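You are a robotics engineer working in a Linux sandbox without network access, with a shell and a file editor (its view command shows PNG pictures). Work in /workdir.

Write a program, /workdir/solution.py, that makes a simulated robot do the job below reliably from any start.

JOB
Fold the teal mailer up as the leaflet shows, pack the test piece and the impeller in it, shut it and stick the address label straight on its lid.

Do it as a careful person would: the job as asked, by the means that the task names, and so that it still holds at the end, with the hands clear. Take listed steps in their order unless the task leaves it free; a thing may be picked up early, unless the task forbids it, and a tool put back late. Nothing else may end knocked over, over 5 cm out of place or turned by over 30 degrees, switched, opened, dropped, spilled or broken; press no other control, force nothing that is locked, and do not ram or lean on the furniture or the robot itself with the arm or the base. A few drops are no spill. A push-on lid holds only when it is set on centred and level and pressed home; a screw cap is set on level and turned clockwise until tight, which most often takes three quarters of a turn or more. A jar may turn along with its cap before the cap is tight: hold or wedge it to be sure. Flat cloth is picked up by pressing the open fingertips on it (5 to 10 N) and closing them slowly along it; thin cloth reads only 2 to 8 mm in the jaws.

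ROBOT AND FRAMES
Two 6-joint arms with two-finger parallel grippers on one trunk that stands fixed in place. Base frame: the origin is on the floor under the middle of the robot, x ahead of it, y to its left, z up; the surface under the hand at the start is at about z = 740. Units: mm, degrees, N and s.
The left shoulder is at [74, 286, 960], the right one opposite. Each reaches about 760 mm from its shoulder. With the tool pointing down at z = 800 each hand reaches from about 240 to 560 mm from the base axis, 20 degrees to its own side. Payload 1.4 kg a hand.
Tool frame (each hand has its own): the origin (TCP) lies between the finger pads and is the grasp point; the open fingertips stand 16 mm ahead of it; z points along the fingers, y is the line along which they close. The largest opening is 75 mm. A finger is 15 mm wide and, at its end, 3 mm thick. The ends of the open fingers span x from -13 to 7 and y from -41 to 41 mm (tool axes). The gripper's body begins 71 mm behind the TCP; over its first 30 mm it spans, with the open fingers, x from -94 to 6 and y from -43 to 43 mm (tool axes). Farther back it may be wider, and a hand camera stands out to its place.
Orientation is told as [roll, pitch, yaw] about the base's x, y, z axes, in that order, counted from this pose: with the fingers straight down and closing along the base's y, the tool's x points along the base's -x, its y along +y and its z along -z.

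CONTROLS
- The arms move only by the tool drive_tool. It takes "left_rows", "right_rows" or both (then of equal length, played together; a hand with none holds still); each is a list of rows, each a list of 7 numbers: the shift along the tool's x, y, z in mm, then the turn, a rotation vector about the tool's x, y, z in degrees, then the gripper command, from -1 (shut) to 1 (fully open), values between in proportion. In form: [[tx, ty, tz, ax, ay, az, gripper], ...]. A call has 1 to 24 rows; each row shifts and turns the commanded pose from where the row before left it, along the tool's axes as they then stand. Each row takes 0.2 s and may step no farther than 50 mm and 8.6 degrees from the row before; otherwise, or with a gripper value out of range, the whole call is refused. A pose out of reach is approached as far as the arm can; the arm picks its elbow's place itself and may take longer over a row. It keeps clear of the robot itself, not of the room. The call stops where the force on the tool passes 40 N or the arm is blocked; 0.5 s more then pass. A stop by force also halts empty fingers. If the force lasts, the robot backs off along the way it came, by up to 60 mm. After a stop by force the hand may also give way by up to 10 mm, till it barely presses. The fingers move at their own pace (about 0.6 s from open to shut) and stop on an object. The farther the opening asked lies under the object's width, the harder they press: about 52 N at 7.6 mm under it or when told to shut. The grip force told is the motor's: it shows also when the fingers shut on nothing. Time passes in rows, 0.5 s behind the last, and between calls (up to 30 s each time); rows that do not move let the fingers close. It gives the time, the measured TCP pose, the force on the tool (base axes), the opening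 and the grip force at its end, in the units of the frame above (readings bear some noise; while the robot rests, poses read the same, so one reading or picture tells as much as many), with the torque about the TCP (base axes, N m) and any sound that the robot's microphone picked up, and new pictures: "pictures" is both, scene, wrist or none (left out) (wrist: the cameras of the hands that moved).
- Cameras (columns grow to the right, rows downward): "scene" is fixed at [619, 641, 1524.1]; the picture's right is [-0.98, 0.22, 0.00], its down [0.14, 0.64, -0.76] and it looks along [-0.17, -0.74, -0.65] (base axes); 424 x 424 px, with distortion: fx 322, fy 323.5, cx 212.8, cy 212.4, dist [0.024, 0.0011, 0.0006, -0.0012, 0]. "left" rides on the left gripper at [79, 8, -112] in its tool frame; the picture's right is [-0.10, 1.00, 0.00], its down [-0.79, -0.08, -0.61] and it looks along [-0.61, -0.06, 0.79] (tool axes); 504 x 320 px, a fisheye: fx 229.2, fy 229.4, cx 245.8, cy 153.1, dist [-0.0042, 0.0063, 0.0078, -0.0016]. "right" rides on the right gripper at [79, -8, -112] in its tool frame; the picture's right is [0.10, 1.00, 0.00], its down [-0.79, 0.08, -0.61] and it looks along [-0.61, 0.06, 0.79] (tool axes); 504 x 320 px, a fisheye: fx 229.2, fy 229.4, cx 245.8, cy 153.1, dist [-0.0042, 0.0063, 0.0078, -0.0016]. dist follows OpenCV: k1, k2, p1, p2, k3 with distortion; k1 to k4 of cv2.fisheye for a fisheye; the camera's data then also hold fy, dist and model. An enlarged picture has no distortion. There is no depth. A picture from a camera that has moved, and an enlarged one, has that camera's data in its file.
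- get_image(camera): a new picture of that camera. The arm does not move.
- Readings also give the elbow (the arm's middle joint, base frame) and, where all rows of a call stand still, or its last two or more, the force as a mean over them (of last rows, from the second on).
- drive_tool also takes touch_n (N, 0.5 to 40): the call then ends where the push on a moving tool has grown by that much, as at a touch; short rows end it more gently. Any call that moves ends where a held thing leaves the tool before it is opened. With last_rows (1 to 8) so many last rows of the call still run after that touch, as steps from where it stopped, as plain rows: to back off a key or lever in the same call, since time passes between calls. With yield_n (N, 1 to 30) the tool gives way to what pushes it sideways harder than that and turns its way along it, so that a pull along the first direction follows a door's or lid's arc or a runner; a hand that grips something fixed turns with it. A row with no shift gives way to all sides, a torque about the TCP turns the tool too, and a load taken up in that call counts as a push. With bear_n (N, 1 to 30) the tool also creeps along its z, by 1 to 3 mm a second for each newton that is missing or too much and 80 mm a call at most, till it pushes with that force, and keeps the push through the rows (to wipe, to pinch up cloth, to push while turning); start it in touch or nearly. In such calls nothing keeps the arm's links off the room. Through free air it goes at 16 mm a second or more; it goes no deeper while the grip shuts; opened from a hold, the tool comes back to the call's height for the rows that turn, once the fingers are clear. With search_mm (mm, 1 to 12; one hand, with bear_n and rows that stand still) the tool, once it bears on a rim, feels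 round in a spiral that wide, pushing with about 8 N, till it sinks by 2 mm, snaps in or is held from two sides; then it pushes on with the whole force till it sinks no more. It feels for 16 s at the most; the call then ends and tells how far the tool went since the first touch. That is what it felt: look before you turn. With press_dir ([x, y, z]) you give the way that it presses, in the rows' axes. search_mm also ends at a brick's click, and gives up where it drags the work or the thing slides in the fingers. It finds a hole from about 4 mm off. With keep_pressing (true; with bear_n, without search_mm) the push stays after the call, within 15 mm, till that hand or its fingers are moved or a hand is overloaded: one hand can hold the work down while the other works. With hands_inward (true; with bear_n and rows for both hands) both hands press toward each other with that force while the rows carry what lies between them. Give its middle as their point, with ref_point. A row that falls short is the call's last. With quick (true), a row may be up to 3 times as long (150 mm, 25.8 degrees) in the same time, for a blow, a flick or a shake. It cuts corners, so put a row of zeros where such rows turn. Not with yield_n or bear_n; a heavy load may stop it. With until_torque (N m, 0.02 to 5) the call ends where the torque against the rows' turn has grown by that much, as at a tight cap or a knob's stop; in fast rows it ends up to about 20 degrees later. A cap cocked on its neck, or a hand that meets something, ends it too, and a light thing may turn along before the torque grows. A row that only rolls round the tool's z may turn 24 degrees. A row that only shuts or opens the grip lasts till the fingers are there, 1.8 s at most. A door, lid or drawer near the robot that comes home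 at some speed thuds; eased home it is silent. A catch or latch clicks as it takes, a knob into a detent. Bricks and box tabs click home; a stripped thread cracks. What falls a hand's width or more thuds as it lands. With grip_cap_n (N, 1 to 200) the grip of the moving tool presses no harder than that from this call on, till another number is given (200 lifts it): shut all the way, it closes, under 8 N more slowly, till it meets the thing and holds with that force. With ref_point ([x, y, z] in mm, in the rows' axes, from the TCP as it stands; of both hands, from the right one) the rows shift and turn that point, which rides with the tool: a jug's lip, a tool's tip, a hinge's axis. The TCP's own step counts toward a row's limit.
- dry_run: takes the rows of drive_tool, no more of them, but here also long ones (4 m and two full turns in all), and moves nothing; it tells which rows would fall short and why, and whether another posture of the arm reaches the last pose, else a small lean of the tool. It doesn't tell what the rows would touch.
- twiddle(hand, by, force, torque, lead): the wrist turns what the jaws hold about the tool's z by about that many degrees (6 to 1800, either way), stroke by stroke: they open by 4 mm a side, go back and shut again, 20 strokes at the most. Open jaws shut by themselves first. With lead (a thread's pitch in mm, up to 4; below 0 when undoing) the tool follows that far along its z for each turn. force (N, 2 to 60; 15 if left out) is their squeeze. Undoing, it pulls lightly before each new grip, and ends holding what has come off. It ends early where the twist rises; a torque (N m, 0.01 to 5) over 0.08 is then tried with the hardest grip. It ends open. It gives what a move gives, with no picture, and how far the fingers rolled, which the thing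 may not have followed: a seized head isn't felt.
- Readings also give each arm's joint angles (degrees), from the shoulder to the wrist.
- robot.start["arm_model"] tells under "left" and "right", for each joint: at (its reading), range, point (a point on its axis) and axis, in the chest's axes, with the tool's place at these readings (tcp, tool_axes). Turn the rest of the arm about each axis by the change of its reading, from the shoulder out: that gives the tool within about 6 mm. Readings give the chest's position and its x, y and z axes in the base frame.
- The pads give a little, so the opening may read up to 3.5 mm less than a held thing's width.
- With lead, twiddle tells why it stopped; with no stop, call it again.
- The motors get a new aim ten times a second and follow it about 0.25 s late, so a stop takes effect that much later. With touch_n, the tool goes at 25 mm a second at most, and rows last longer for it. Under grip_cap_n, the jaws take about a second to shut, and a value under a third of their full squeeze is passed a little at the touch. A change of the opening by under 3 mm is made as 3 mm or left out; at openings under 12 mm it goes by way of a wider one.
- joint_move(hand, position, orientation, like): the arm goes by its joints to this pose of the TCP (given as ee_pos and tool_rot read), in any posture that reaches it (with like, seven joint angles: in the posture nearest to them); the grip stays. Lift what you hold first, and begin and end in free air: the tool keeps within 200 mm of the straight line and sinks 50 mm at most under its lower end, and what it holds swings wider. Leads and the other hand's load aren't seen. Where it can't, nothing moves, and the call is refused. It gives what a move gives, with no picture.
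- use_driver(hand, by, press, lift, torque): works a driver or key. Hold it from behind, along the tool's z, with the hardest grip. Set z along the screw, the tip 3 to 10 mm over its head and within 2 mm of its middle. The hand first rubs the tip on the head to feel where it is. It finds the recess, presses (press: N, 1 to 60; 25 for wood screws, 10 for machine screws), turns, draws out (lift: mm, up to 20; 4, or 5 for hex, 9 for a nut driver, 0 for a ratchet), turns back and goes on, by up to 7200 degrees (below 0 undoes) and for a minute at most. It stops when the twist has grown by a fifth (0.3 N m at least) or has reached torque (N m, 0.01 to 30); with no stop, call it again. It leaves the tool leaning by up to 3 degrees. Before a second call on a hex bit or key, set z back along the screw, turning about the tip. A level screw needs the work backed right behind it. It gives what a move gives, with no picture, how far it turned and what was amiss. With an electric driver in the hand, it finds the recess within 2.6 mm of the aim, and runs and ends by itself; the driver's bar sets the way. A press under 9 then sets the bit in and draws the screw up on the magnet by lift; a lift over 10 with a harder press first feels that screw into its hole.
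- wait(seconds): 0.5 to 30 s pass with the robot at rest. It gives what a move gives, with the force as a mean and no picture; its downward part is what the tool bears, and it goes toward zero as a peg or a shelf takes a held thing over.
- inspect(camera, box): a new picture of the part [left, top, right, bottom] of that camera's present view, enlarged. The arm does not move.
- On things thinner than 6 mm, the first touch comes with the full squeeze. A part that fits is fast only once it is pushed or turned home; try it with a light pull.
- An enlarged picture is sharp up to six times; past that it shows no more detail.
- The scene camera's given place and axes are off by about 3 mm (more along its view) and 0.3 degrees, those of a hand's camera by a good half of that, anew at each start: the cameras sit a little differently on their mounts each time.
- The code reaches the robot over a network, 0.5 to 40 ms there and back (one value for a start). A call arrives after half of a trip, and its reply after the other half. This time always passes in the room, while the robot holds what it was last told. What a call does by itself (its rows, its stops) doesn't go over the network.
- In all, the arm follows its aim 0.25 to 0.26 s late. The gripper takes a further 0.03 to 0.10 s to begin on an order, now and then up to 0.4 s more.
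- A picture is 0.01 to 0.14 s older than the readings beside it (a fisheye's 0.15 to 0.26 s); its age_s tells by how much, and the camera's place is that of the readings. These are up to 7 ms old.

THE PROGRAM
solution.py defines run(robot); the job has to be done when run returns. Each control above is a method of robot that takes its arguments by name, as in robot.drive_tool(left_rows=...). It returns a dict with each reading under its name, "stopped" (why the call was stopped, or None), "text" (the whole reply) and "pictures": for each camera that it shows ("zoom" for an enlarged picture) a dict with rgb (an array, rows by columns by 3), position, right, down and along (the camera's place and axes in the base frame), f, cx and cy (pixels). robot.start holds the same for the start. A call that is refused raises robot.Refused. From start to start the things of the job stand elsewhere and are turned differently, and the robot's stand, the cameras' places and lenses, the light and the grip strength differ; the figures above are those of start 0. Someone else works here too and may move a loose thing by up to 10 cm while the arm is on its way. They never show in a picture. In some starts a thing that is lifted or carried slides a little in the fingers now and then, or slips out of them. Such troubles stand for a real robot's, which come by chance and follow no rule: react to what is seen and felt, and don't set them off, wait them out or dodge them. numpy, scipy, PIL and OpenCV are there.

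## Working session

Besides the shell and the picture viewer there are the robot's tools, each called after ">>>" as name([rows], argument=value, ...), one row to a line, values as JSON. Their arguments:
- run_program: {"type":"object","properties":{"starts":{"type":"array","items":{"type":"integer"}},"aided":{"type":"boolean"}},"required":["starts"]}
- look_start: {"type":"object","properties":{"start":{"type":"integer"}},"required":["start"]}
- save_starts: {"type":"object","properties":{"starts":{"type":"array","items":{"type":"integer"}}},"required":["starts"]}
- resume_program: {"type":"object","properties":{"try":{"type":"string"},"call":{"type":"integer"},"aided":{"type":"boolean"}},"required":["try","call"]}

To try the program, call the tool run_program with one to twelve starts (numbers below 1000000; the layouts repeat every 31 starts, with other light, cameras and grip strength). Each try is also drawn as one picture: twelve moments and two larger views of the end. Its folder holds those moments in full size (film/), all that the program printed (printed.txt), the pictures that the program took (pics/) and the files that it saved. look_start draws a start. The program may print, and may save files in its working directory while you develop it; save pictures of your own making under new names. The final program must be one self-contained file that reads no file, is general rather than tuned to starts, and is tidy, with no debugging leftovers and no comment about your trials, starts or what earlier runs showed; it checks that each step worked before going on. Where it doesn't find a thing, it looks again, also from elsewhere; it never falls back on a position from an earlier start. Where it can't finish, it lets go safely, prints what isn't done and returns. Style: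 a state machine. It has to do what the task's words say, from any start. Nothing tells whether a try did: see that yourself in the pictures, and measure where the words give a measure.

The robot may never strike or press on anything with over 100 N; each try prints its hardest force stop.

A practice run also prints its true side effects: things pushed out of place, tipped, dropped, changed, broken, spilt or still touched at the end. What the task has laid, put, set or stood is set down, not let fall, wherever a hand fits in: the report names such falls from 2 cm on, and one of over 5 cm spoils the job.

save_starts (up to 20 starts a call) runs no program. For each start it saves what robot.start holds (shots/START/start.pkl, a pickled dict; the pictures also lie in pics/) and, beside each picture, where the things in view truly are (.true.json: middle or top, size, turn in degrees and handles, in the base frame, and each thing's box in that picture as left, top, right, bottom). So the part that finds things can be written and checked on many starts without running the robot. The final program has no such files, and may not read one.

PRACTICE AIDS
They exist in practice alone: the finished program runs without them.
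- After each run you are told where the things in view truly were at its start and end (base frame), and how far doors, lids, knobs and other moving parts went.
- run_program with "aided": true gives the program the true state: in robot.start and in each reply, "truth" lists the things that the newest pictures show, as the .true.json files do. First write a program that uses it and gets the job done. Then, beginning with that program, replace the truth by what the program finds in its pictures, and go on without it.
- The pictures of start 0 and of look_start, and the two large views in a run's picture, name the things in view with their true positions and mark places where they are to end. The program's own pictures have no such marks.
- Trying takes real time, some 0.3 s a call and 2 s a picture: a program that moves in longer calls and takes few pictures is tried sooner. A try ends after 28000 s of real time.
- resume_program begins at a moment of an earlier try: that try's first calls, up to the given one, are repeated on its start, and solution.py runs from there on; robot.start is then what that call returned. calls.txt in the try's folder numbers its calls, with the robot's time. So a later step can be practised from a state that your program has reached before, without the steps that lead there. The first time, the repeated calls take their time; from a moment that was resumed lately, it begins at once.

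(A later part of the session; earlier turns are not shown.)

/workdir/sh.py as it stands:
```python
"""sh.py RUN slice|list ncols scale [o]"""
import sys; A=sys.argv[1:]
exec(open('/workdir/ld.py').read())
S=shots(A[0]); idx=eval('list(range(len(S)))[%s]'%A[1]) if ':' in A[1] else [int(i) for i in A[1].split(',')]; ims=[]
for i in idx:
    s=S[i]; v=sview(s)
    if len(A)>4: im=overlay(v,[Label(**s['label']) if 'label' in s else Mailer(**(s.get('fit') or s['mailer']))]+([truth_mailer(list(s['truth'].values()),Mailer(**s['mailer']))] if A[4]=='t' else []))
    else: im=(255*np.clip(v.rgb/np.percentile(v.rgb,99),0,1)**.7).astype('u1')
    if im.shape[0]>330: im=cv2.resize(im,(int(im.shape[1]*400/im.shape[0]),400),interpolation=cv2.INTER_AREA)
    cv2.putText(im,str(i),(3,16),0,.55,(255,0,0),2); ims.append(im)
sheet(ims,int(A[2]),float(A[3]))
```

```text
truly, at the start (base frame, mm): teal mailer middle [425.0, -64.0, 741.0], turned -169.0 degrees; test piece middle [559.0, 199.0, 749.0], turned -43.0 degrees; teal mailer inside top [426.0, -68.0, 743.0], turned -169.0 degrees; impeller middle [382.0, 186.0, 749.0], turned 21.0 degrees; address label middle [389.0, -424.0, 815.0], turned -84.0 degrees; teal mailer right back ear middle [329.0, -172.0, 741.0], turned to 0.0 degrees (shut 90.0, open 0.0); teal mailer right outer wall middle [302.0, -89.0, 741.0], turned to -0.0 degrees (shut 90.0, open 0.0); teal mailer right wall top middle [268.0, -96.0, 741.0], turned to 0.0 degrees (shut 90.0, open 0.0); teal mailer right inner wall middle [235.0, -103.0, 741.0], turned to 0.0 degrees (shut 90.0, open 0.0); teal mailer right lid wing middle [356.0, -256.0, 741.0], turned to 0.0 degrees (shut 90.0, open 0.0); teal mailer right front ear middle [295.0, -2.0, 741.0],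 turned to -0.0 degrees (shut 90.0, open 0.0); teal mailer back wall middle [442.0, -151.0, 741.0], turned to -0.0 degrees (shut 90.0, open 0.0); teal mailer lid middle [460.0, -235.0, 741.0], turned to -0.0 degrees (shut 90.0, open 0.0); teal mailer front wall middle [407.0, 22.0, 741.0], turned to 0.0 degrees (shut 90.0, open 0.0); teal mailer tuck flap middle [476.0, -316.0, 741.0], turned to -0.0 degrees (shut 90.0, open 0.0); teal mailer left back ear middle [555.0, -126.0, 741.0], turned to 0.0 degrees (shut 90.0, open 0.0)
truly, at the end (base frame, mm): teal mailer middle [461.0, 56.0, 741.0], turned -57.0 degrees; address label middle [474.0, 37.0, 804.0], turned -57.0 degrees; label feeder middle [426.0, -420.0, 777.0], turned -84.0 degrees; teal mailer left wall top middle [412.0, 131.0, 805.0], turned to 80.3 degrees (shut 90.0, open 0.0); teal mailer left outer wall middle [410.0, 134.0, 773.0], turned to 89.7 degrees (shut 90.0, open 0.0); teal mailer left inner wall middle [414.0, 128.0, 775.0], turned to 98.9 degrees (shut 90.0, open 0.0); teal mailer left lid wing middle [420.0, 121.0, 780.0], turned to 102.7 degrees (shut 90.0, open 0.0); teal mailer lid middle [461.0, 56.0, 802.0], turned to 91.5 degrees (shut 90.0, open 0.0); teal mailer back wall middle [508.0, 86.0, 773.0], turned to 90.9 degrees (shut 90.0, open 0.0); teal mailer tuck flap middle [416.0, 26.0, 772.0], turned to 88.1 degrees (shut 90.0, open 0.0); teal mailer front wall middle [413.0, 25.0, 773.0], turned to 89.4 degrees (shut 90.0, open 0.0)
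truly, parts that move: teal mailer right back ear turns from 90 (shut) to 0 (open) degrees: 0 at the start, -37.2 to 172 on the way, 90 at the end; teal mailer right outer wall turns from 90 (shut) to 0 (open) degrees: -0 at the start, -0 to 90.5 on the way, 89.7 at the end; teal mailer right wall top turns from 90 (shut) to 0 (open) degrees: 0 at the start, 0 to 81 on the way, 80.4 at the end; teal mailer right inner wall turns from 90 (shut) to 0 (open) degrees: 0 at the start, 0 to 110.6 on the way, 98.8 at the end; teal mailer right lid wing turns from 90 (shut) to 0 (open) degrees: 0 at the start, 0 to 172 on the way, 103.1 at the end; teal mailer right front ear turns from 90 (shut) to 0 (open) degrees: -0 at the start, -0 to 170.8 on the way, 89.9 at the end; teal mailer back wall turns from 90 (shut) to 0 (open) degrees: -0 at the start, -0 to 150.9 on the way, 90.9 at the end; teal mailer lid turns from 90 (shut) to 0 (open) degrees: -0 at the start, -3.1 to 91.5 on the way, 91.5 at the end

start 117: the program ran to its end; ended at 377 s after 217 calls; force stops 0; side effects: none; picture: runs/105_start117/film.png
truly, at the start (base frame, mm): teal mailer middle [429.0, -151.0, 741.0], turned -44.0 degrees; test piece middle [437.0, 186.0, 749.0], turned 166.0 degrees; teal mailer inside top [432.0, -148.0, 743.0], turned -44.0 degrees; impeller middle [559.0, 206.0, 749.0], turned -120.0 degrees; address label middle [328.0, -479.0, 815.0], turned -129.0 degrees; teal mailer front wall middle [368.0, -214.0, 741.0], turned to 0.0 degrees (shut 90.0, open 0.0); teal mailer left inner wall middle [290.0, -16.0, 741.0], turned to 0.0 degrees (shut 90.0, open 0.0); teal mailer left front ear middle [287.0, -133.0, 741.0], turned to -0.0 degrees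 (shut 90.0, open 0.0); teal mailer left wall top middle [314.0, -40.0, 741.0], turned to 0.0 degrees (shut 90.0, open 0.0); teal mailer left outer wall middle [340.0, -64.0, 741.0], turned to -0.0 degrees (shut 90.0, open 0.0); teal mailer right front ear middle [452.0, -293.0, 741.0], turned to -0.0 degrees (shut 90.0, open 0.0); teal mailer left back ear middle [407.0, -8.0, 741.0], turned to 0.0 degrees (shut 90.0, open 0.0); teal mailer right outer wall middle [519.0, -238.0, 741.0], turned to -0.0 degrees (shut 90.0, open 0.0); teal mailer back wall middle [491.0, -87.0, 741.0], turned to -0.0 degrees (shut 90.0, open 0.0); teal mailer right wall top middle [544.0, -262.0, 741.0], turned to 0.0 degrees (shut 90.0, open 0.0); teal mailer left lid wing middle [475.0, 48.0, 741.0], turned to 0.0 degrees (shut 90.0, open 0.0)
truly, at the end (base frame, mm): teal mailer middle [429.0, -151.0, 741.0], turned -44.0 degrees; test piece middle [437.0, 186.0, 749.0], turned 166.0 degrees; teal mailer inside top [432.0, -148.0, 743.0], turned -44.0 degrees; impeller middle [559.0, 206.0, 749.0], turned -120.0 degrees; address label middle [328.0, -479.0, 815.0], turned -129.0 degrees; teal mailer tuck flap middle [608.0, 34.0, 741.0], turned to -0.0 degrees (shut 90.0, open 0.0); teal mailer lid middle [551.0, -25.0, 741.0], turned to -0.0 degrees (shut 90.0, open 0.0); teal mailer right lid wing middle [627.0, -98.0, 741.0], turned to 0.0 degrees (shut 90.0, open 0.0); teal mailer left lid wing middle [475.0, 48.0, 741.0], turned to 0.0 degrees (shut 90.0, open 0.0); teal mailer back wall middle [491.0, -87.0, 741.0], turned to -0.0 degrees (shut 90.0, open 0.0); teal mailer right back ear middle [572.0, -168.0, 741.0], turned to 0.0 degrees (shut 90.0, open 0.0); teal mailer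 left back ear middle [407.0, -8.0, 741.0], turned to 0.0 degrees (shut 90.0, open 0.0); leaflet middle [841.0, -122.0, 873.0], turned -74.0 degrees; teal mailer right outer wall middle [519.0, -238.0, 741.0], turned to -0.0 degrees (shut 90.0, open 0.0); teal mailer left outer wall middle [340.0, -64.0, 741.0], turned to -0.0 degrees (shut 90.0, open 0.0); teal mailer right wall top middle [544.0, -262.0, 741.0], turned to 0.0 degrees (shut 90.0, open 0.0)
truly, parts that move: teal mailer front wall turns from 90 (shut) to 0 (open) degrees: 0 at the start, 0 to 0 on the way, 0 at the end; teal mailer left inner wall turns from 90 (shut) to 0 (open) degrees: 0 at the start, 0 to 0 on the way, 0 at the end; teal mailer left front ear turns from 90 (shut) to 0 (open) degrees: -0 at the start, -0 to -0 on the way, -0 at the end; teal mailer left wall top turns from 90 (shut) to 0 (open) degrees: 0 at the start, 0 to 0 on the way, 0 at the end; teal mailer left outer wall turns from 90 (shut) to 0 (open) degrees: -0 at the start, -0 to -0 on the way, -0 at the end; teal mailer right front ear turns from 90 (shut) to 0 (open) degrees: -0 at the start, -0 to -0 on the way, -0 at the end; teal mailer left back ear turns from 90 (shut) to 0 (open) degrees: 0 at the start, 0 to 0 on the way, 0 at the end; teal mailer right outer wall turns from 90 (shut) to 0 (open) degrees: -0 at the start, -0 to -0 on the way, -0 at the end
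Trying to find the parts and the label: the label is not to be found
Trying to find the parts and the label: the label is not to be found
h,a.angles_wanted,a.angles()-a.angles_wanted,a.slip,steps[h][-1][1],a.tip()-a.way.tip,traceback.extract_stack()[-2].name)) | File "solution.py", line 667, in angles | q, short = self.strain() | File "solution.py", line 664, in strain | return q, inverse(self.name, *self.command) - q - FRICTION * self.slip | ~~~~~~~~~~~~~~~~~~~~~~~~~~~~~~~~~~^~~ | TypeError: unsupported operand type(s) for -: 'float' and 'NoneType' |

start 118: the program ran to its end; ended at 931 s after 460 calls; force stops 0; side effects: none; picture: runs/105_start118/film.png
truly, at the start (base frame, mm): teal mailer middle [441.0, -7.0, 741.0], turned -135.0 degrees; test piece middle [365.0, 272.0, 749.0], turned -104.0 degrees; teal mailer inside top [444.0, -10.0, 743.0], turned -135.0 degrees; impeller middle [399.0, 166.0, 749.0], turned -94.0 degrees; address label middle [391.0, -359.0, 815.0], turned -114.0 degrees; teal mailer right inner wall middle [303.0, -144.0, 741.0], turned to 0.0 degrees (shut 90.0, open 0.0); teal mailer right wall top middle [328.0, -120.0, 741.0], turned to 0.0 degrees (shut 90.0, open 0.0); teal mailer right outer wall middle [352.0, -96.0, 741.0], turned to -0.0 degrees (shut 90.0, open 0.0); teal mailer right front ear middle [298.0, -27.0, 741.0], turned to -0.0 degrees (shut 90.0, open 0.0); teal mailer right back ear middle [421.0, -150.0, 741.0], turned to 0.0 degrees (shut 90.0, open 0.0); teal mailer front wall middle [379.0, 55.0, 741.0], turned to 0.0 degrees (shut 90.0, open 0.0); teal mailer right lid wing middle [490.0, -206.0, 741.0], turned to 0.0 degrees (shut 90.0, open 0.0); teal mailer back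 wall middle [503.0, -70.0, 741.0], turned to -0.0 degrees (shut 90.0, open 0.0); label feeder middle [426.0, -374.0, 777.0], turned -114.0 degrees; teal mailer left front ear middle [461.0, 135.0, 741.0], turned to -0.0 degrees (shut 90.0, open 0.0); teal mailer lid middle [564.0, -131.0, 741.0], turned to -0.0 degrees (shut 90.0, open 0.0)
truly, at the end (base frame, mm): address label middle [482.0, 40.0, 804.0], turned -56.0 degrees; label feeder middle [426.0, -374.0, 777.0], turned -114.0 degrees
truly, parts that move: teal mailer right inner wall turns from 90 (shut) to 0 (open) degrees: 0 at the start, 0 to 113.2 on the way, 98.5 at the end; teal mailer right wall top turns from 90 (shut) to 0 (open) degrees: 0 at the start, 0 to 82.1 on the way, 80.8 at the end; teal mailer right outer wall turns from 90 (shut) to 0 (open) degrees: -0 at the start, -0 to 90.5 on the way, 89.7 at the end; teal mailer right front ear turns from 90 (shut) to 0 (open) degrees: -0 at the start, -0 to 168.8 on the way, 89.9 at the end; teal mailer right back ear turns from 90 (shut) to 0 (open) degrees: 0 at the start, -48 to 172 on the way, 90 at the end; teal mailer front wall turns from 90 (shut) to 0 (open) degrees: 0 at the start, 0 to 95.6 on the way, 89.4 at the end; teal mailer right lid wing turns from 90 (shut) to 0 (open) degrees: 0 at the start, 0 to 172 on the way, 103.2 at the end; teal mailer back wall turns from 90 (shut) to 0 (open) degrees: -0 at the start, -0 to 153.8 on the way, 91 at the end
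Trying to move the parts out of the way: the impeller is not in the jaws

start 119: the program ran to its end; ended at 941 s after 453 calls; force stops 1, the hardest at 40 N; side effects: none; picture: runs/105_start119/film.png
truly, at the start (base frame, mm): teal mailer middle [468.0, -130.0, 741.0], turned -94.0 degrees; test piece middle [385.0, 198.0, 749.0], turned 23.0 degrees; teal mailer inside top [472.0, -130.0, 743.0], turned -94.0 degrees; impeller middle [577.0, 120.0, 749.0], turned -146.0 degrees; address label middle [544.0, -428.0, 815.0], turned -60.0 degrees; teal mailer right front ear middle [373.0, -238.0, 741.0], turned to -0.0 degrees (shut 90.0, open 0.0); teal mailer front wall middle [380.0, -123.0, 741.0], turned to 0.0 degrees (shut 90.0, open 0.0); teal mailer left front ear middle [390.0, -8.0, 741.0], turned to -0.0 degrees (shut 90.0, open 0.0); teal mailer right outer wall middle [458.0, -254.0, 741.0], turned to -0.0 degrees (shut 90.0, open 0.0); teal mailer right wall top middle [456.0, -289.0, 741.0], turned to 0.0 degrees (shut 90.0, open 0.0); teal mailer right inner wall middle [453.0, -323.0, 741.0], turned to 0.0 degrees (shut 90.0, open 0.0); teal mailer left inner wall middle [483.0, 64.0, 741.0], turned to 0.0 degrees (shut 90.0, open 0.0); teal mailer left wall top middle [480.0, 30.0, 741.0], turned to 0.0 degrees (shut 90.0, open 0.0); teal mailer left outer wall middle [478.0, -5.0, 741.0], turned to -0.0 degrees (shut 90.0, open 0.0); teal mailer right back ear middle [545.0, -251.0, 741.0], turned to 0.0 degrees (shut 90.0, open 0.0); teal mailer back wall middle [556.0, -136.0, 741.0], turned to -0.0 degrees (shut 90.0, open 0.0)
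truly, at the end (base frame, mm): address label middle [475.0, 43.0, 804.0], turned -55.0 degrees; teal mailer left wall top middle [414.0, 137.0, 805.0], turned to 80.2 degrees (shut 90.0, open 0.0); label feeder middle [577.0, -409.0, 777.0], turned -60.0 degrees; teal mailer left outer wall middle [412.0, 140.0, 773.0], turned to 89.7 degrees (shut 90.0, open 0.0); teal mailer left inner wall middle [417.0, 134.0, 775.0], turned to 99.1 degrees (shut 90.0, open 0.0); teal mailer left lid wing middle [423.0, 127.0, 780.0], turned to 102.8 degrees (shut 90.0, open 0.0); teal mailer lid middle [466.0, 63.0, 802.0], turned to 91.4 degrees (shut 90.0, open 0.0); teal mailer back wall middle [512.0, 95.0, 773.0], turned to 91.0 degrees (shut 90.0, open 0.0); teal mailer tuck flap middle [421.0, 32.0, 772.0], turned to 88.1 degrees (shut 90.0, open 0.0); teal mailer front wall middle [419.0, 31.0, 773.0], turned to 89.4 degrees (shut 90.0, open 0.0)
truly, parts that move: teal mailer right front ear turns from 90 (shut) to 0 (open) degrees: -0 at the start, -0 to 170.1 on the way, 89.8 at the end; teal mailer front wall turns from 90 (shut) to 0 (open) degrees: 0 at the start, -0.1 to 95 on the way, 89.4 at the end; teal mailer left front ear turns from 90 (shut) to 0 (open) degrees: -0 at the start, -0 to 172 on the way, 89.8 at the end; teal mailer right outer wall turns from 90 (shut) to 0 (open) degrees: -0 at the start, -0 to 90.5 on the way, 89.7 at the end; teal mailer right wall top turns from 90 (shut) to 0 (open) degrees: 0 at the start, 0 to 80.9 on the way, 80.3 at the end; teal mailer right inner wall turns from 90 (shut) to 0 (open) degrees: 0 at the start, 0 to 111.2 on the way, 99 at the end; teal mailer left inner wall turns from 90 (shut) to 0 (open) degrees: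 0 at the start, 0 to 109.9 on the way, 99.1 at the end; teal mailer left wall top turns from 90 (shut) to 0 (open) degrees: 0 at the start, 0 to 80.3 on the way, 80.2 at the end
Trying to lay the flat mailer out: stopped in row 20 (right hand): the force on the tool passed its limit at 40 N

start 121: the program ran to its end; ended at 1013 s after 506 calls; force stops 0; side effects: none; picture: runs/105_start121/film.png
truly, at the start (base frame, mm): teal mailer middle [403.0, -131.0, 741.0], turned -24.0 degrees; test piece middle [361.0, 319.0, 749.0], turned -159.0 degrees; teal mailer inside top [404.0, -127.0, 743.0], turned -24.0 degrees; impeller middle [253.0, 183.0, 749.0], turned 18.0 degrees; address label middle [346.0, -308.0, 815.0], turned -115.0 degrees; teal mailer left back ear middle [333.0, -5.0, 741.0], turned to 0.0 degrees (shut 90.0, open 0.0); teal mailer left inner wall middle [226.0, -51.0, 741.0], turned to 0.0 degrees (shut 90.0, open 0.0); teal mailer left front ear middle [262.0, -163.0, 741.0], turned to -0.0 degrees (shut 90.0, open 0.0); teal mailer left wall top middle [257.0, -65.0, 741.0], turned to 0.0 degrees (shut 90.0, open 0.0); teal mailer left lid wing middle [379.0, 72.0, 741.0], turned to 0.0 degrees (shut 90.0, open 0.0); teal mailer left outer wall middle [289.0, -80.0, 741.0], turned to -0.0 degrees (shut 90.0, open 0.0); teal mailer front wall middle [367.0, -211.0, 741.0], turned to 0.0 degrees (shut 90.0, open 0.0); label feeder middle [381.0, -324.0, 777.0], turned -115.0 degrees; teal mailer back wall middle [439.0, -51.0, 741.0], turned to -0.0 degrees (shut 90.0, open 0.0); teal mailer lid middle [474.0, 28.0, 741.0], turned to -0.0 degrees (shut 90.0, open 0.0); teal mailer right front ear middle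 [472.0, -257.0, 741.0], turned to -0.0 degrees (shut 90.0, open 0.0)
truly, at the end (base frame, mm): teal mailer middle [469.0, 62.0, 741.0], turned -57.0 degrees; address label middle [482.0, 42.0, 804.0], turned -58.0 degrees; teal mailer left wall top middle [420.0, 138.0, 805.0], turned to 81.2 degrees (shut 90.0, open 0.0); label feeder middle [381.0, -324.0, 777.0], turned -115.0 degrees; teal mailer left outer wall middle [418.0, 141.0, 773.0], turned to 89.6 degrees (shut 90.0, open 0.0); teal mailer left inner wall middle [422.0, 135.0, 775.0], turned to 98.1 degrees (shut 90.0, open 0.0); teal mailer left lid wing middle [428.0, 127.0, 780.0], turned to 102.6 degrees (shut 90.0, open 0.0); teal mailer lid middle [469.0, 62.0, 802.0], turned to 91.2 degrees (shut 90.0, open 0.0); teal mailer back wall middle [516.0, 93.0, 773.0], turned to 91.2 degrees (shut 90.0, open 0.0); teal mailer tuck flap middle [424.0, 33.0, 772.0], turned to 88.4 degrees (shut 90.0, open 0.0); teal mailer front wall middle [422.0, 31.0, 773.0], turned to 89.2 degrees (shut 90.0, open 0.0)
truly, parts that move: teal mailer left back ear turns from 90 (shut) to 0 (open) degrees: 0 at the start, -39 to 172 on the way, 89.5 at the end; teal mailer left inner wall turns from 90 (shut) to 0 (open) degrees: 0 at the start, 0 to 110.1 on the way, 98.1 at the end; teal mailer left front ear turns from 90 (shut) to 0 (open) degrees: -0 at the start, -0 to 172 on the way, 89.6 at the end; teal mailer left wall top turns from 90 (shut) to 0 (open) degrees: 0 at the start, 0 to 84.6 on the way, 81.2 at the end; teal mailer left lid wing turns from 90 (shut) to 0 (open) degrees: 0 at the start, 0 to 172 on the way, 102.6 at the end; teal mailer left outer wall turns from 90 (shut) to 0 (open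) degrees: -0 at the start, -0 to 90.4 on the way, 89.6 at the end; teal mailer front wall turns from 90 (shut) to 0 (open) degrees: 0 at the start, 0 to 95.2 on the way, 89.2 at the end; teal mailer back wall turns from 90 (shut) to 0 (open) degrees: -0 at the start, -0 to 151.3 on the way, 91.2 at the end
Trying to move the parts out of the way: the test piece is not in the jaws
Trying to press the label on straight: the left hand cannot reach [529.  50. 847.]
Trying to press the label on straight: the left hand cannot reach [529.  50. 847.]
Trying to press the label on straight: the left hand cannot reach [529.  50. 847.]
Trying to press the label on straight: the left hand cannot reach [529.  50. 847.]
Trying to press the label on straight: the left hand cannot reach [529.  50. 847.]
Trying to press the label on straight: the left hand cannot reach [529.  50. 847.]
Not done: press the label on straight

start 123: the program ran to its end; ended at 902 s after 432 calls; force stops 0; side effects: none; picture: runs/105_start123/film.png
truly, at the start (base frame, mm): teal mailer middle [438.0, 6.0, 741.0], turned -160.0 degrees; test piece middle [399.0, 198.0, 749.0], turned 127.0 degrees; teal mailer inside top [439.0, 2.0, 743.0], turned -160.0 degrees; impeller middle [481.0, 263.0, 749.0], turned -89.0 degrees; address label middle [348.0, -408.0, 815.0], turned -121.0 degrees; teal mailer right back ear middle [360.0, -115.0, 741.0], turned to 0.0 degrees (shut 90.0, open 0.0); teal mailer right wall top middle [288.0, -49.0, 741.0], turned to 0.0 degrees (shut 90.0, open 0.0); teal mailer right outer wall middle [320.0, -37.0, 741.0], turned to -0.0 degrees (shut 90.0, open 0.0); teal mailer right inner wall middle [255.0, -61.0, 741.0], turned to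 0.0 degrees (shut 90.0, open 0.0); teal mailer right lid wing middle [399.0, -195.0, 741.0], turned to 0.0 degrees (shut 90.0, open 0.0); teal mailer front wall middle [407.0, 88.0, 741.0], turned to 0.0 degrees (shut 90.0, open 0.0); teal mailer right front ear middle [300.0, 47.0, 741.0], turned to -0.0 degrees (shut 90.0, open 0.0); teal mailer back wall middle [468.0, -77.0, 741.0], turned to -0.0 degrees (shut 90.0, open 0.0); teal mailer left front ear middle [516.0, 127.0, 741.0], turned to -0.0 degrees (shut 90.0, open 0.0); teal mailer lid middle [498.0, -158.0, 741.0], turned to -0.0 degrees (shut 90.0, open 0.0); teal mailer tuck flap middle [526.0, -236.0, 741.0], turned to -0.0 degrees (shut 90.0, open 0.0)
truly, at the end (base frame, mm): address label middle [480.0, 43.0, 804.0], turned -58.0 degrees; label feeder middle [381.0, -427.0, 777.0], turned -121.0 degrees; teal mailer left wall top middle [417.0, 136.0, 805.0], turned to 81.4 degrees (shut 90.0, open 0.0); teal mailer left outer wall middle [415.0, 139.0, 773.0], turned to 89.6 degrees (shut 90.0, open 0.0); teal mailer left inner wall middle [419.0, 133.0, 775.0], turned to 97.8 degrees (shut 90.0, open 0.0); teal mailer left lid wing middle [425.0, 126.0, 780.0], turned to 102.6 degrees (shut 90.0, open 0.0); teal mailer lid middle [468.0, 62.0, 802.0], turned to 91.5 degrees (shut 90.0, open 0.0); teal mailer back wall middle [514.0, 93.0, 773.0], turned to 90.9 degrees (shut 90.0, open 0.0); teal mailer tuck flap middle [423.0, 31.0, 772.0], turned to 88.1 degrees (shut 90.0, open 0.0); teal mailer front wall middle [420.0, 30.0, 773.0], turned to 89.4 degrees (shut 90.0, open 0.0)
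truly, parts that move: teal mailer right back ear turns from 90 (shut) to 0 (open) degrees: 0 at the start, -38.4 to 172 on the way, 90 at the end; teal mailer right wall top turns from 90 (shut) to 0 (open) degrees: 0 at the start, 0 to 82.8 on the way, 81.9 at the end; teal mailer right outer wall turns from 90 (shut) to 0 (open) degrees: -0 at the start, -0 to 90.5 on the way, 89.6 at the end; teal mailer right inner wall turns from 90 (shut) to 0 (open) degrees: 0 at the start, 0 to 112.6 on the way, 97.4 at the end; teal mailer right lid wing turns from 90 (shut) to 0 (open) degrees: 0 at the start, 0 to 172 on the way, 103.1 at the end; teal mailer front wall turns from 90 (shut) to 0 (open) degrees: 0 at the start, 0 to 95.3 on the way, 89.4 at the end; teal mailer right front ear turns from 90 (shut) to 0 (open) degrees: -0 at the start, -0 to 169.9 on the way, 90 at the end; teal mailer back wall turns from 90 (shut) to 0 (open) degrees: -0 at the start, -0 to 151.1 on the way, 90.9 at the end
```

```bash
cd /workdir; awk '/== fold_ears1$/{f=1} f' runs/105_start111/log.txt | sed -E 's/^\[([0-9]+) [0-9]+s\] +/\1 /' | cut -c1-210 | head -34; echo; grep -h "rather" runs/105_start1{25,09,10,12}/log.txt | cut -c1-50 | head -12
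```

```text
285 == fold_ears1
289 fit [77, 78] seen 0.91 box 416,54,-92 tilt 0 err 1.3,1.5,0.3 f=90/91 b=90/90 bE+=-33 fE-=90/91 bE-=90/91
289 reconsider outer+ 0 2332 7392 6699 7654 | back ear+ 13 821 1022 1129 | front ear+ 566 0 36 13
293 fold_ear:1643 r tip [44.6 55.1 34.4] err [-5.2 14.4 12.8] push [-0.2  1.2  0.2] gap 0.0
295 fold_ear:1645 r tip [ 96.5  -3.1 101.6] err [-3.4  1.3 -0.5] push [-0.1  0.6 -0.8] gap 0.0
299 fold_ear:1643 r tip [ 71.5 -48.9  10.1] err [ 17.9 -15.8 -11.3] push [-6.5 -1.2 -3.3] gap 0.0
301 fold_ear:1645 r tip [134.2 -20.2  86.7] err [-0.1  1.6 -0.8] push [-0.   0.   0.1] gap 0.0
306 fit [79, 80] seen 0.57 box 432,64,-85 tilt 0 err 0.7,1.1,0.9 f=89/51 b=90/91 fE+=90 bE+=90 fE-=90/90 bE-=90/91 wing-=0/-3
306 reconsider outer+ 0 3339 7970 8173 8823 | back ear+ 1702 1159 232 0 | front ear+ 277 1 0 0
306 end cpu 6 box 432,64,-85 tilt 0 err 0.7,1.1,0.9 f=89/51 b=90/91 fE+=90 bE+=90 fE-=90/90 bE-=90/91 wing-=0/-3
306 == close_side1
310 fit [81, 82] seen 0.60 box 432,64,-85 tilt 0 err 1.9,1.5,0.5 f=90/51 b=90/91 fE+=90 bE+=90 fE-=90/90 bE-=90/91 wing-=0/-3
310 reconsider outer+ 0 2617 7729 7547 7821 | front -3566 | back 14322
310 end cpu 2 box 432,64,-85 tilt 0 err 1.9,1.5,0.5 f=55/51 b=90/91 fE+=90 bE+=90 fE-=90/90 bE-=90/91 wing-=0/-3
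310 PRINT Trying to roll the right wall: the front or the back wall has sprung back
311 let_go:1367 r tip [ 84.1 -49.8 196.6] err [ 0.4  2.1 -2.5] push [-0.3  0.1 -0.4] gap 22.0
312 let_go:1371 r tip [110.1 -72.1 258.8] err [-0.1  1.7 -1.2] push [-0.  -0.1  0. ] gap 22.0
313 machine:2189 l tip [-86.   -2.   10.3] err [-5.8  6.6 -3.7] push [ 0.  -3.1  1.6] gap 3.1
313 == fold_ears1
317 fit [83, 84] seen 0.87 box 432,64,-85 tilt 0 err 1.8,0.8,0.4 f=50/51 b=90/92 lid=-0/-3 fE+=90 bE+=90 fE-=90/90 bE-=90/91 wing-=0/-4
317 reconsider outer+ 0 2545 7717 7471 7701 | back ear+ 1832 1184 131 0 | front ear+ 1226 790 12 0
317 end cpu 2 box 432,64,-85 tilt 0 err 1.8,0.8,0.4 f=50/51 b=90/92 lid=-0/-3 fE+=90 bE+=90 fE-=90/90 bE-=90/91 wing-=0/-4
317 == close_side1
321 fit [85, 86] seen 0.87 box 432,64,-85 tilt 0 err 1.7,0.9,0.4 f=50/51 b=90/92 lid=-1/-3 fE+=90 bE+=90 fE-=90/90 bE-=90/91 wing-=0/-4
321 reconsider outer+ 0 2603 7757 7541 7797 | front -23 | back 14523
321 end cpu 2 box 432,64,-85 tilt 0 err 1.7,0.9,0.4 f=50/51 b=90/92 lid=-1/-3 fE+=90 bE+=90 fE-=90/90 bE-=90/91 wing-=0/-4
321 PRINT Trying to roll the right wall: the front or the back wall has sprung back
322 let_go:1367 l tip [-88.7  -6.1  24.3] err [-1.6  1.9 -0.8] push [ 0.1 -0.9  1.2] gap 24.8
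323 let_go:1367 r tip [ 82.7 -51.6 196.1] err [-0.6  0.5 -1.5] push [ 0.2 -0.1  0.3] gap 22.0
324 let_go:1371 l tip [-91.4 -36.6  88.3] err [-1.2  1.3 -0.1] push [ 0.2 -0.4  0.6] gap 24.8
325 let_go:1371 r tip [109.7 -72.7 257.9] err [-0.3  1.5 -0.6] push [-0.2  0.1 -0.4] gap 22.0
325 == rethink
334 fit [87, 88, 89] seen 0.87 box 432,63,-85 tilt 0 err 1.9,0.7,-0.5 f=50/50 b=90 fE+=90/42 bE+=90/97 fE-=90/88 bE-=90/90
334 fit [87, 88, 89] seen 0.87 box 432,63,-85 tilt 0 err 1.9,0.7,-0.5 f=50/50 b=90 fE+=90/42 bE+=90/97 fE-=90/88 bE-=90/90

[262 528s]    rather [-5765]
[267 534s]    rather [18938, 7215]
[290 574s]    rather [-3207]
[295 580s]    rather [16227, 7506]
[380 764s]    rather [1488, 598]
[326 643s]    rather [-5495]
[331 649s]    rather [19329, 7366]
[358 696s]    rather [-3775]
[363 702s]    rather [16808, 7845]
[448 884s]    rather [2015, 555]
[285 563s]    rather [-2531]
[290 569s]    rather [19318, 8110]
```

```bash
cd /workdir; sed -n 84,158p fin/k_lid.py; awk '/== fold_flap/{f=1} f' runs/105_start113/log.txt | sed -E 's/^\[([0-9]+) [0-9]+s\] +/\1 /; s/ (fE|bE|outer|top|inner)[+-]=[-0-9/]+//g' | cut -c1-190 | head -36
```

```text
        start = lid_edge(m, side, 157, -20, 58, outer=30.5)
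        if self.arms[hand].opening < 10 and norm(self.arms[hand].tip() - lid_edge(m, side, 60).tip) < 20:
            self.go({hand: [*self.arms[hand].way.jaws(24, 2), lid_edge(m, side, 95), lid_edge(m, side, 155),
                            lid_edge(m, side, 155, -20, outer=13.5), start]})
        else:
            self.travel(hand, start)
        path = [at(angle) for angle in (-22, 0, 22, 45, 68, 90, 105)]
        self.go({hand: path, holder: [hold.but(force=-way.force) for way in path]}, step=14)
        self.go({hand: [at(120, 48), at(135, 40), lid_edge(m, side, 57, 10, 28), lid_edge(m, side, 59, 5, 16),
                        *lid_edge(m, side, 60, 1.5).jaws(0, 4)], holder: [hold]}, step=14)
        if not 3.5 < self.arms[hand].opening < 12:
            raise Snag(f'the {hand} wing is not in the jaws')
        self.suppose(**{WINGS[side]: 175})

    def fold_wings(self):
        """The hands take turns at holding the lid; a wing that has been bent before goes in without that."""
        self.survey(-1, lid=4, flap=4, **dict.fromkeys(WINGS.values(), 5))
        m = self.mailer
        if m['lid'] > 80:
            return 'turn',
        if m['wing-'] < 70:
            self.travel('right', lid_edge(m, 1, 160, gap=44))
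            self.go({'right': [lid_edge(m, 1, 95), lid_edge(m, 1, 60), *lid_edge(m, 1, 60).jaws(0)]})
            self.holds_card('right', 'lid')
        self.fold_wing(-1)
        self.fold_wing(1)
        self.go({'left': [*self.arms['left'].way.jaws(24, 2), lid_edge(m, -1, 90, 2), lid_edge(m, -1, 140, 15)]})
        self.suppose(**{'wing-': 100})

    def fold_flap(self):
        """With the lid half down, one finger turns the flap in and the jaws take the corner."""
        m, right = self.mailer, self.arms['right']
        self.go({'right': [lid_edge(m.but(lid=lid), 1, 60, 1.5) for lid in np.linspace(m['lid'], 42, 4)[1:]]})
        self.suppose(lid=42)
        self.survey(-1, lid=4, flap=4)
        m, hold = self.mailer, right.way

        def at(angle):
            (R, t), axes = m.but(flap=angle).frames()['flap'], over_corner(m, m['lid'])
            push = 0, np.interp(angle, (30, 60), (0.8, 0)), np.interp(angle, (0, 15, 95), (0, 3.6, 5))
            return Way(R @ [0, 273, -2] + t, axes, 68, R @ push, finger(axes, -m.axes[:, 1], 71))

        path = [at(angle) for angle in np.linspace(m['flap'], 95, 8)]
        self.travel('left', path[0].free(45 * EZ, 68))
        self.go({'left': [path[0].free(10 * EZ)]})
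        self.go({'left': path, 'right': [hold.but(force=-way.force * [1, 1, 0]) for way in path]}, step=12)
        if norm(self.arms['left'].tip() - path[-1].tip) > 18:
            raise Snag('the flap does not turn in')
        self.go({'left': [corner_grip(m, m['lid'], 54, (0, 2, -2))], 'right': [right.way.but(force=0.3 * right.way.force)]})
        self.go({'left': corner_grip(m, m['lid'], force=-EZ).jaws(30, 6)}, grip_cap_n=15)
        if not 33 < self.arms['left'].opening < 50:
            raise Snag('the corner of the lid is not in the jaws')
        self.go({'right': [hold, *hold.jaws(22, 2), lid_edge(m, 1, 95, 2), lid_edge(m, 1, 135, 5)]})
        self.suppose(flap=100, **{'wing+': 100})

    def shut(self):
        """Lead the flap in behind the front wall, and press the lid down."""
        m = self.mailer

        def at(lid, gap, push=3):
            (R, t), axes = m.but(lid=lid).frames()['lid'], over_corner(m, 64)
            return Way(R @ [0, 192, 0] + t, axes, gap, push * R[:, 2], finger(axes, m.axes[:, 1], gap))

        self.go({'left': [corner_grip(m, lid, force=-2 * EZ) for lid in (50, 57, 64)]})
        self.go({'left': [at(65, 44), at(66, 52), at(68, 60), at(70, 66)]}, grip_cap_n=200)
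        self.go({'left': [at(78, 66, 4), at(86, 66, 5), at(90, 66, 6), at(90, 66, 10)]})
        down = self.arms['left'].tip()[2] < TABLE + LID_TOP + 3
        self.go({'left': [at(90, 66, 0), at(90, 66, 0).free(60 * EZ)]})
        self.suppose(lid=90, flap=90, **dict.fromkeys(WINGS.values(), 90))
        self.survey(-1)
        if not down or self.rather(dict(lid=54, flap=16), dict(lid=70, flap=100)):
            raise Snag('the lid has not gone home')


361 == fold_flap
362 fold_flap:1941 r tip [ 58.2  15.7 108.6] err [-1.8 -3.9  2.4] push [-0.3  1.   0.3] gap 4.7
366 fit [88, 89] seen 0.85 box 411,64,-93 tilt 0 err -4.0,0.9,-0.7 f=91/90 b=89/91 lid=41/39 wing+=175/172 wing-=100/103
368 fold_flap:1953 l tip [  0.3 -37.5 195.5] err [ 0.3 -0.   0.6] push [ 0.2  0.4 -1.8] gap 67.7
369 fold_flap:1954 l tip [ -2.9 -45.4 117.5] err [-2.9  1.  -2. ] push [ 0.5  3.5 -3.9] gap 68.0
369 fold_flap:1954 r tip [ 61.4  16.1 106.3] err [-2.1 -5.   0.1] push [ 1.7 -3.9 -1.1] gap 4.7
370 fold_flap:1957 l tip [ -1.5 -12.1 119.1] err [-1.5 -3.6  1.5] push [ 0.5  3.1 -4.2] gap 54.4
370 fold_flap:1957 r tip [ 62.2  18.2 105.6] err [-1.3 -3.  -0.6] push [ 1.9 -2.  -0.9] gap 4.7
371 fold_flap:1958 l tip [ -0.6  -9.4 118.6] err [-0.6 -1.   1.1] push [ 0.3  0.6 -2.4] gap 37.4
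372 STOP stopped in row 10 (left hand): the held thing left the tool; the commanded pose is now the
372 regain play
377 fold_flap:1961 r tip [136.3  19.  105.3] err [1.3 1.6 0.9] push [-2.3  1.7 -2.2] gap 21.6
377 end cpu 2 box 429,62,-93 tilt 0 err -22.0,2.9,-0.7 f=91/90 b=89 lid=41/52 flap=100/90 wing+=100/103 wing-=100/103
377 == shut
378 shut:1972 l tip [ -0.7 -30.6  84. ] err [-0.7 -6.7 -3.7] push [ 0.1  1.5 -2.6] gap 29.5
379 shut:1973 l tip [ -3.3 -15.4  83.1] err [-3.3 -5.9 -8.8] push [ 0.1 -0.6 -2.1] gap 66.2
380 shut:1974 l tip [ -3.6 -17.3  70.8] err [-3.6 -2.5  3.4] push [  1.3   4.1 -15. ] gap 66.6
381 shut:1976 l tip [ -0.4 -13.4 131. ] err [-0.4  1.3  3.7] push [ 1.   2.9 -4.1] gap 66.2
385 fit [90, 91] seen 0.05 box 434,140,-55 tilt 12 err -11.5,-60.9,-30.1 f=91/91 b=89 lid=90/56 flap=90/-51 wing+=90/103 wing-=90/103
385 fit [90, 91] seen 0.22 box 434,140,-55 tilt 12 err -8.1,-7.7,-4.9 f=91/91 b=89 lid=90/56 flap=90/-51 wing+=90/103 wing-=90/103
385 fit [90, 91] seen 0.21 box 434,140,-55 tilt 12 err -8.6,-7.3,-4.7 f=91/91 b=89 lid=90/56 flap=90/-51 wing+=90/103 wing-=90/103
385 end cpu 2 box 434,140,-55 tilt 12 err -27.0,-75.1,-38.7 f=91/91 b=89 lid=90/56 flap=90/-51 wing+=90/103 wing-=90/103
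385 PRINT Trying to shut the lid: the mailer is not as it should be
386 let_go:1367 l tip [-88.2 -42.1 210.1] err [-2.1  1.6  3.4] push [ 0.7 -0.1 -0.6] gap 23.8
387 let_go:1367 r tip [151.7  11.8 112.9] err [ 1.9 -0.5  0.6] push [-1.8  1.3 -1.6] gap 43.6
388 let_go:1371 l tip [-113.   -71.8  264.2] err [-0.9 -2.2 -2.1] push [-0.3 -0.6  1.6] gap 23.8
389 let_go:1371 r tip [207.7 -12.  143. ] err [-0.8  0.4  1.8] push [ 0.5 -0.4  0.1] gap 43.6
389 == rethink
398 fit [92, 93, 94] seen 0.57 box 433,142,-55 tilt 0 err -2.7,0.1,-0.5 f=91/91 b=89 lid=90/45 flap=90/-7 wing+=90/103 wing-=90/102
398 fit [92, 93, 94] seen 0.57 box 433,142,-55 tilt 0 err -2.7,0.2,-0.4 f=91/91 b=89 lid=90/45 flap=90/-7 wing+=90/103 wing-=90/102
398 fit [92, 93, 94] seen 0.57 box 433,142,-55 tilt 0 err -2.7,0.2,-0.4 f=91/91 b=89 lid=90/45 flap=90/-7 wing+=90/103 wing-=90/102
398 fit [92, 93, 94] seen 0.57 box 433,142,-55 tilt 0 err -2.7,0.2,-0.4 f=91/91 b=89 lid=90/45 flap=90/-7 wing+=90/103 wing-=90/102
398 fit [92, 93, 94] seen 0.56 box 433,142,-55 tilt 0 err -2.7,0.1,-0.5 f=91/91 b=89 lid=90/45 flap=90/-7 wing+=90/103 wing-=90/102
398 reconsider lid 18797 16799 11640 11273 7655 5173 3915 4079 -142 -1817 -1533 -34 -3549 -2150 -949 -1994 943 1426 864 -1029 3503 3655 2256 0 | wing+ 306 424 0 | wing- 488 163 0
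398 fit [92, 93, 94] seen 0.62 box 433,142,-55 tilt 0 err -2.5,-0.1,-0.6 f=91/91 b=89 lid=54/45 flap=0/-7 wing+=90/103 wing-=90/102
398 reconsider lid 22372 20392 15252 14874 11310 8799 7540 7715 3467 1808 2050 3572 0 1391 2608 1589 4497 4981 4411 2553 7075 7231 5844 3581 | wing+ 1550 126 0 | wing- 72 146 -51
```

```bash
cd /workdir; awk '/== rethink/{f=1} f' runs/105_start111/log.txt | sed -E 's/^\[([0-9]+) [0-9]+s\] +/\1 /' | grep -E "==|PRINT|end|raise_side|fold_ear|rather" | cut -c1-170 | sed -n 2,32p; grep -h "fold_flap:1961\|fold_flap:1957 l\|shut:197[24]" runs/105_start1{25,09,10,12,16}/log.txt | cut -c14-120; grep -h "fold_ear:1643 r" runs/105_start1*/log.txt | cut -c14-120 | awk 'NR%2==0' | head -12
```

```text
334 end cpu 12 box 432,63,-85 tilt 0 err 1.5,0.6,-0.4 f=50/50 b=90 fE+=90/42 bE+=94/97 fE-=89/88 bE-=91/90
334 == take
342 end cpu 2 box 428,53,-90 tilt 0 err -8.0,2.0,0.0 f=84/82 b=89/90 fE+=90/42 bE+=94/97 fE-=89/88 bE-=91/90
342 == fold_ears-1
347 end cpu 2 box 427,53,-90 tilt 0 err 2.4,0.4,0.2 f=81/82 b=89/90 fE+=90/42 bE+=94/97 fE-=89/88 bE-=91
347 == clasp
365 end cpu 4 box 428,52,-90 tilt 0 err 2.2,0.5,-0.3 f=88/90 b=90/90 fE+=90/42 bE+=94/97 fE-=89/92 bE-=91/92
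365 == fold_ears1
369 end cpu 2 box 428,52,-90 tilt 0 err 1.9,1.0,-0.2 f=90/90 b=88/89 fE+=90 bE+=94 fE-=89/91 bE-=91/92
369 == close_side1
375 raise_side:1712 l tip [-90.   -2.   15.6] err [-2.1  1.  -1.5] push [ 0.2 -0.5  0.8] gap 2.1
376 rather [-2010]
377 raise_side:1716 r tip [179.9  -0.5  96.8] err [-1.6 -0.5 -3.9] push [ 1.2 -0.4  1. ] gap 0.0
378 raise_side:1722 r tip [92.7 -3.2 87.8] err [-6.6 -3.2 -1.5] push [ 0.7 -0.3  0.5] gap 0.0
378 raise_side:1722 l tip [-91.4  -1.5  13.2] err [-1.4  1.5 -0.8] push [ 2.  -0.4 -6.8] gap 2.1
382 rather [-12113, -5044]
382 end cpu 3 box 427,57,-89 tilt 0 err 5.2,2.5,-0.6 f=90/90 b=89 fE+=90/42 bE+=94/97 outer+=93/0 top+=5/38 inner+=4/-0 fE-=89/91 bE-=91/91 outer-=-1/7
382 PRINT Trying to roll the right wall: the side has not come up
385 == fold_ears1
389 end cpu 2 box 427,57,-89 tilt 0 err 1.6,1.4,-0.1 f=90/90 b=88/90 fE+=90/42 bE+=94 outer+=22 fE-=89/91 bE-=91/91 outer-=-1/7
389 == close_side1
395 raise_side:1712 l tip [-89.2  -2.5  15.3] err [-1.3  0.5 -1.9] push [-0.3 -0.8  1.7] gap 2.1
396 rather [-5269]
397 raise_side:1716 r tip [180.4   0.3  97.5] err [-1.   0.3 -3.2] push [ 0.6 -0.1  0.6] gap 0.0
398 raise_side:1722 r tip [93.  -1.9 89.6] err [-6.4 -1.9  0.2] push [-0.   0.1  0.5] gap 0.0
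398 raise_side:1722 l tip [-91.5  -1.7  13.3] err [-1.5  1.3 -0.7] push [ 2.1 -0.3 -7. ] gap 2.1
401 rather [-12152, -5001]
401 end cpu 3 box 425,62,-88 tilt 0 err 5.3,3.1,-1.4 f=91/90 b=88 fE+=90/42 bE+=94/97 outer+=94/0 top+=5 inner+=4/-0 fE-=89/91 bE-=91/91 outer-=-1/8
401 PRINT Trying to roll the right wall: the side has not come up
405 == rethink
414 end cpu 9 box 426,62,-88 tilt 0 err 1.0,0.6,-0.4 f=51 b=87 fE+=90/42 bE+=95/97 top+=20/40 inner+=20/-0 fE-=91/91 bE-=91/91 outer-=8
  fold_flap:1957 l tip [ -5.8  -9.4 118.7] err [-5.8 -5.7 -0.9] push [ 0.7  2.7 -2.4] gap 54.0
  fold_flap:1961 r tip [134.4  20.1 104.9] err [-0.6 -0.6 -0.7] push [ 0.6 -0.3  0.3] gap 22.5
  shut:1972 l tip [ -3.8 -23.8  89.4] err [-3.8 -3.7 -1.5] push [ 0.5  0.8 -2. ] gap 30.8
  shut:1974 l tip [ -6.1 -22.3  61.9] err [-6.1 -9.8 -7.7] push [  0.4   1.3 -10.3] gap 66.2
  fold_flap:1957 l tip [ -1.8 -14.5 114.7] err [-1.8 -4.7 -2.5] push [ 0.5  2.9 -3.1] gap 54.6
  fold_flap:1961 r tip [135.7  13.7 102.5] err [ 0.7 -2.8 -1.8] push [ 0.4 -0.2  0.2] gap 22.4
  shut:1972 l tip [ -1.3 -27.7  87.3] err [-1.3 -2.5  0.8] push [ 0.9  2.5 -5.3] gap 36.6
  shut:1974 l tip [ -8.6 -22.   62.8] err [-8.6 -6.5 -3.7] push [  1.1   2.2 -12.5] gap 66.5
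  fold_flap:1957 l tip [ -4.4 -10.9 120.2] err [-4.4 -7.1  0.6] push [ 0.5  2.8 -2.5] gap 54.2
  fold_flap:1961 r tip [134.8  19.  102.8] err [-0.2 -1.7 -2.8] push [ 1.3 -1.   0.9] gap 21.6
  shut:1972 l tip [ -4.3 -26.2  88. ] err [-4.3 -6.2 -2.9] push [ 0.4  1.  -2.3] gap 36.6
  shut:1974 l tip [ -7.1 -18.1  62.2] err [-7.1 -5.6 -7.5] push [ 0.3 -0.7 -9.7] gap 66.4
  fold_flap:1957 l tip [ -3.  -17.6 120. ] err [-3.  -8.8  1.6] push [ 1.   4.2 -6.6] gap 54.8
  fold_flap:1961 r tip [133.7  17.2 105.7] err [-1.3 -0.1  0.6] push [ 1.7 -1.3  1.8] gap 22.1
  shut:1972 l tip [ -2.4 -30.2  82.8] err [-2.4 -5.  -3.8] push [ 0.2  1.1 -2.8] gap 29.7
  shut:1974 l tip [ -6.7 -21.2  63.7] err [-6.7 -5.6 -2.8] push [  0.9   2.6 -12.7] gap 66.7
  fold_flap:1957 l tip [ -1.7 -15.2 116.6] err [-1.7 -6.7 -1.2] push [ 0.2  2.9 -2.6] gap 53.8
  fold_flap:1961 r tip [134.1  18.1 104.7] err [-0.9  0.7  0.1] push [ 0.4 -0.2  0.3] gap 22.1
  shut:1972 l tip [ -2.1 -28.5  84.2] err [-2.1 -4.3 -3.3] push [-0.1 -0.  -0.5] gap 29.4
  shut:1974 l tip [ -5.5 -20.2  65.3] err [-5.5 -5.2 -1.8] push [  1.1   4.8 -15.6] gap 66.1
  fold_ear:1643 r tip [ 50.4 -45.3  20.9] err [ -3.2 -12.2  -0.5] push [-0.8 -1.1 -0.3] gap 0.0
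  fold_ear:1643 r tip [ 51.6 -47.8  23.8] err [ -2.  -13.3   0.9] push [-1.1 -1.1 -0.7] gap 0.0
  fold_ear:1643 r tip [ 71.5 -48.9  10.1] err [ 17.9 -15.8 -11.3] push [-6.5 -1.2 -3.3] gap 0.0
  fold_ear:1643 r tip [ 49.4 -44.9  23.5] err [ -4.1 -11.6   1.7] push [-0.4 -1.4 -0.6] gap 0.0
  fold_ear:1643 r tip [ 52.8 -46.4  22.7] err [ -0.7 -12.3   0.2] push [-1.3 -1.6 -1.1] gap 0.0
  fold_ear:1643 r tip [ 50.4 -45.9  21.4] err [ -3.2 -12.6  -0.3] push [-1.1 -1.  -0.6] gap 0.0
  fold_ear:1643 r tip [ 52.2 -43.9  21.4] err [-1.4 -9.7 -1.3] push [-0.9 -1.7 -0.4] gap 0.0
  fold_ear:1643 r tip [ 50.4 -45.7  22.1] err [ -3.1 -12.5   0.5] push [-0.6 -1.2  0.2] gap 0.0
  fold_ear:1643 r tip [ 51.9 -43.4  23.2] err [ -1.6 -10.    1.4] push [-1.3 -1.5 -0.8] gap 0.0
  fold_ear:1643 r tip [ 52.9 -46.6  25.9] err [-0.7 -9.   0.1] push [-1.1 -1.8 -1.2] gap 0.0
  fold_ear:1643 r tip [ 49.9 -43.4  21. ] err [-3.6 -9.9 -0.8] push [-0.1 -1.5  0.4] gap 0.0
```

```bash
cd /workdir; python3 sh.py 105_start113 88,89,90,91 4 0.55 o
```

```text
(no output)
```

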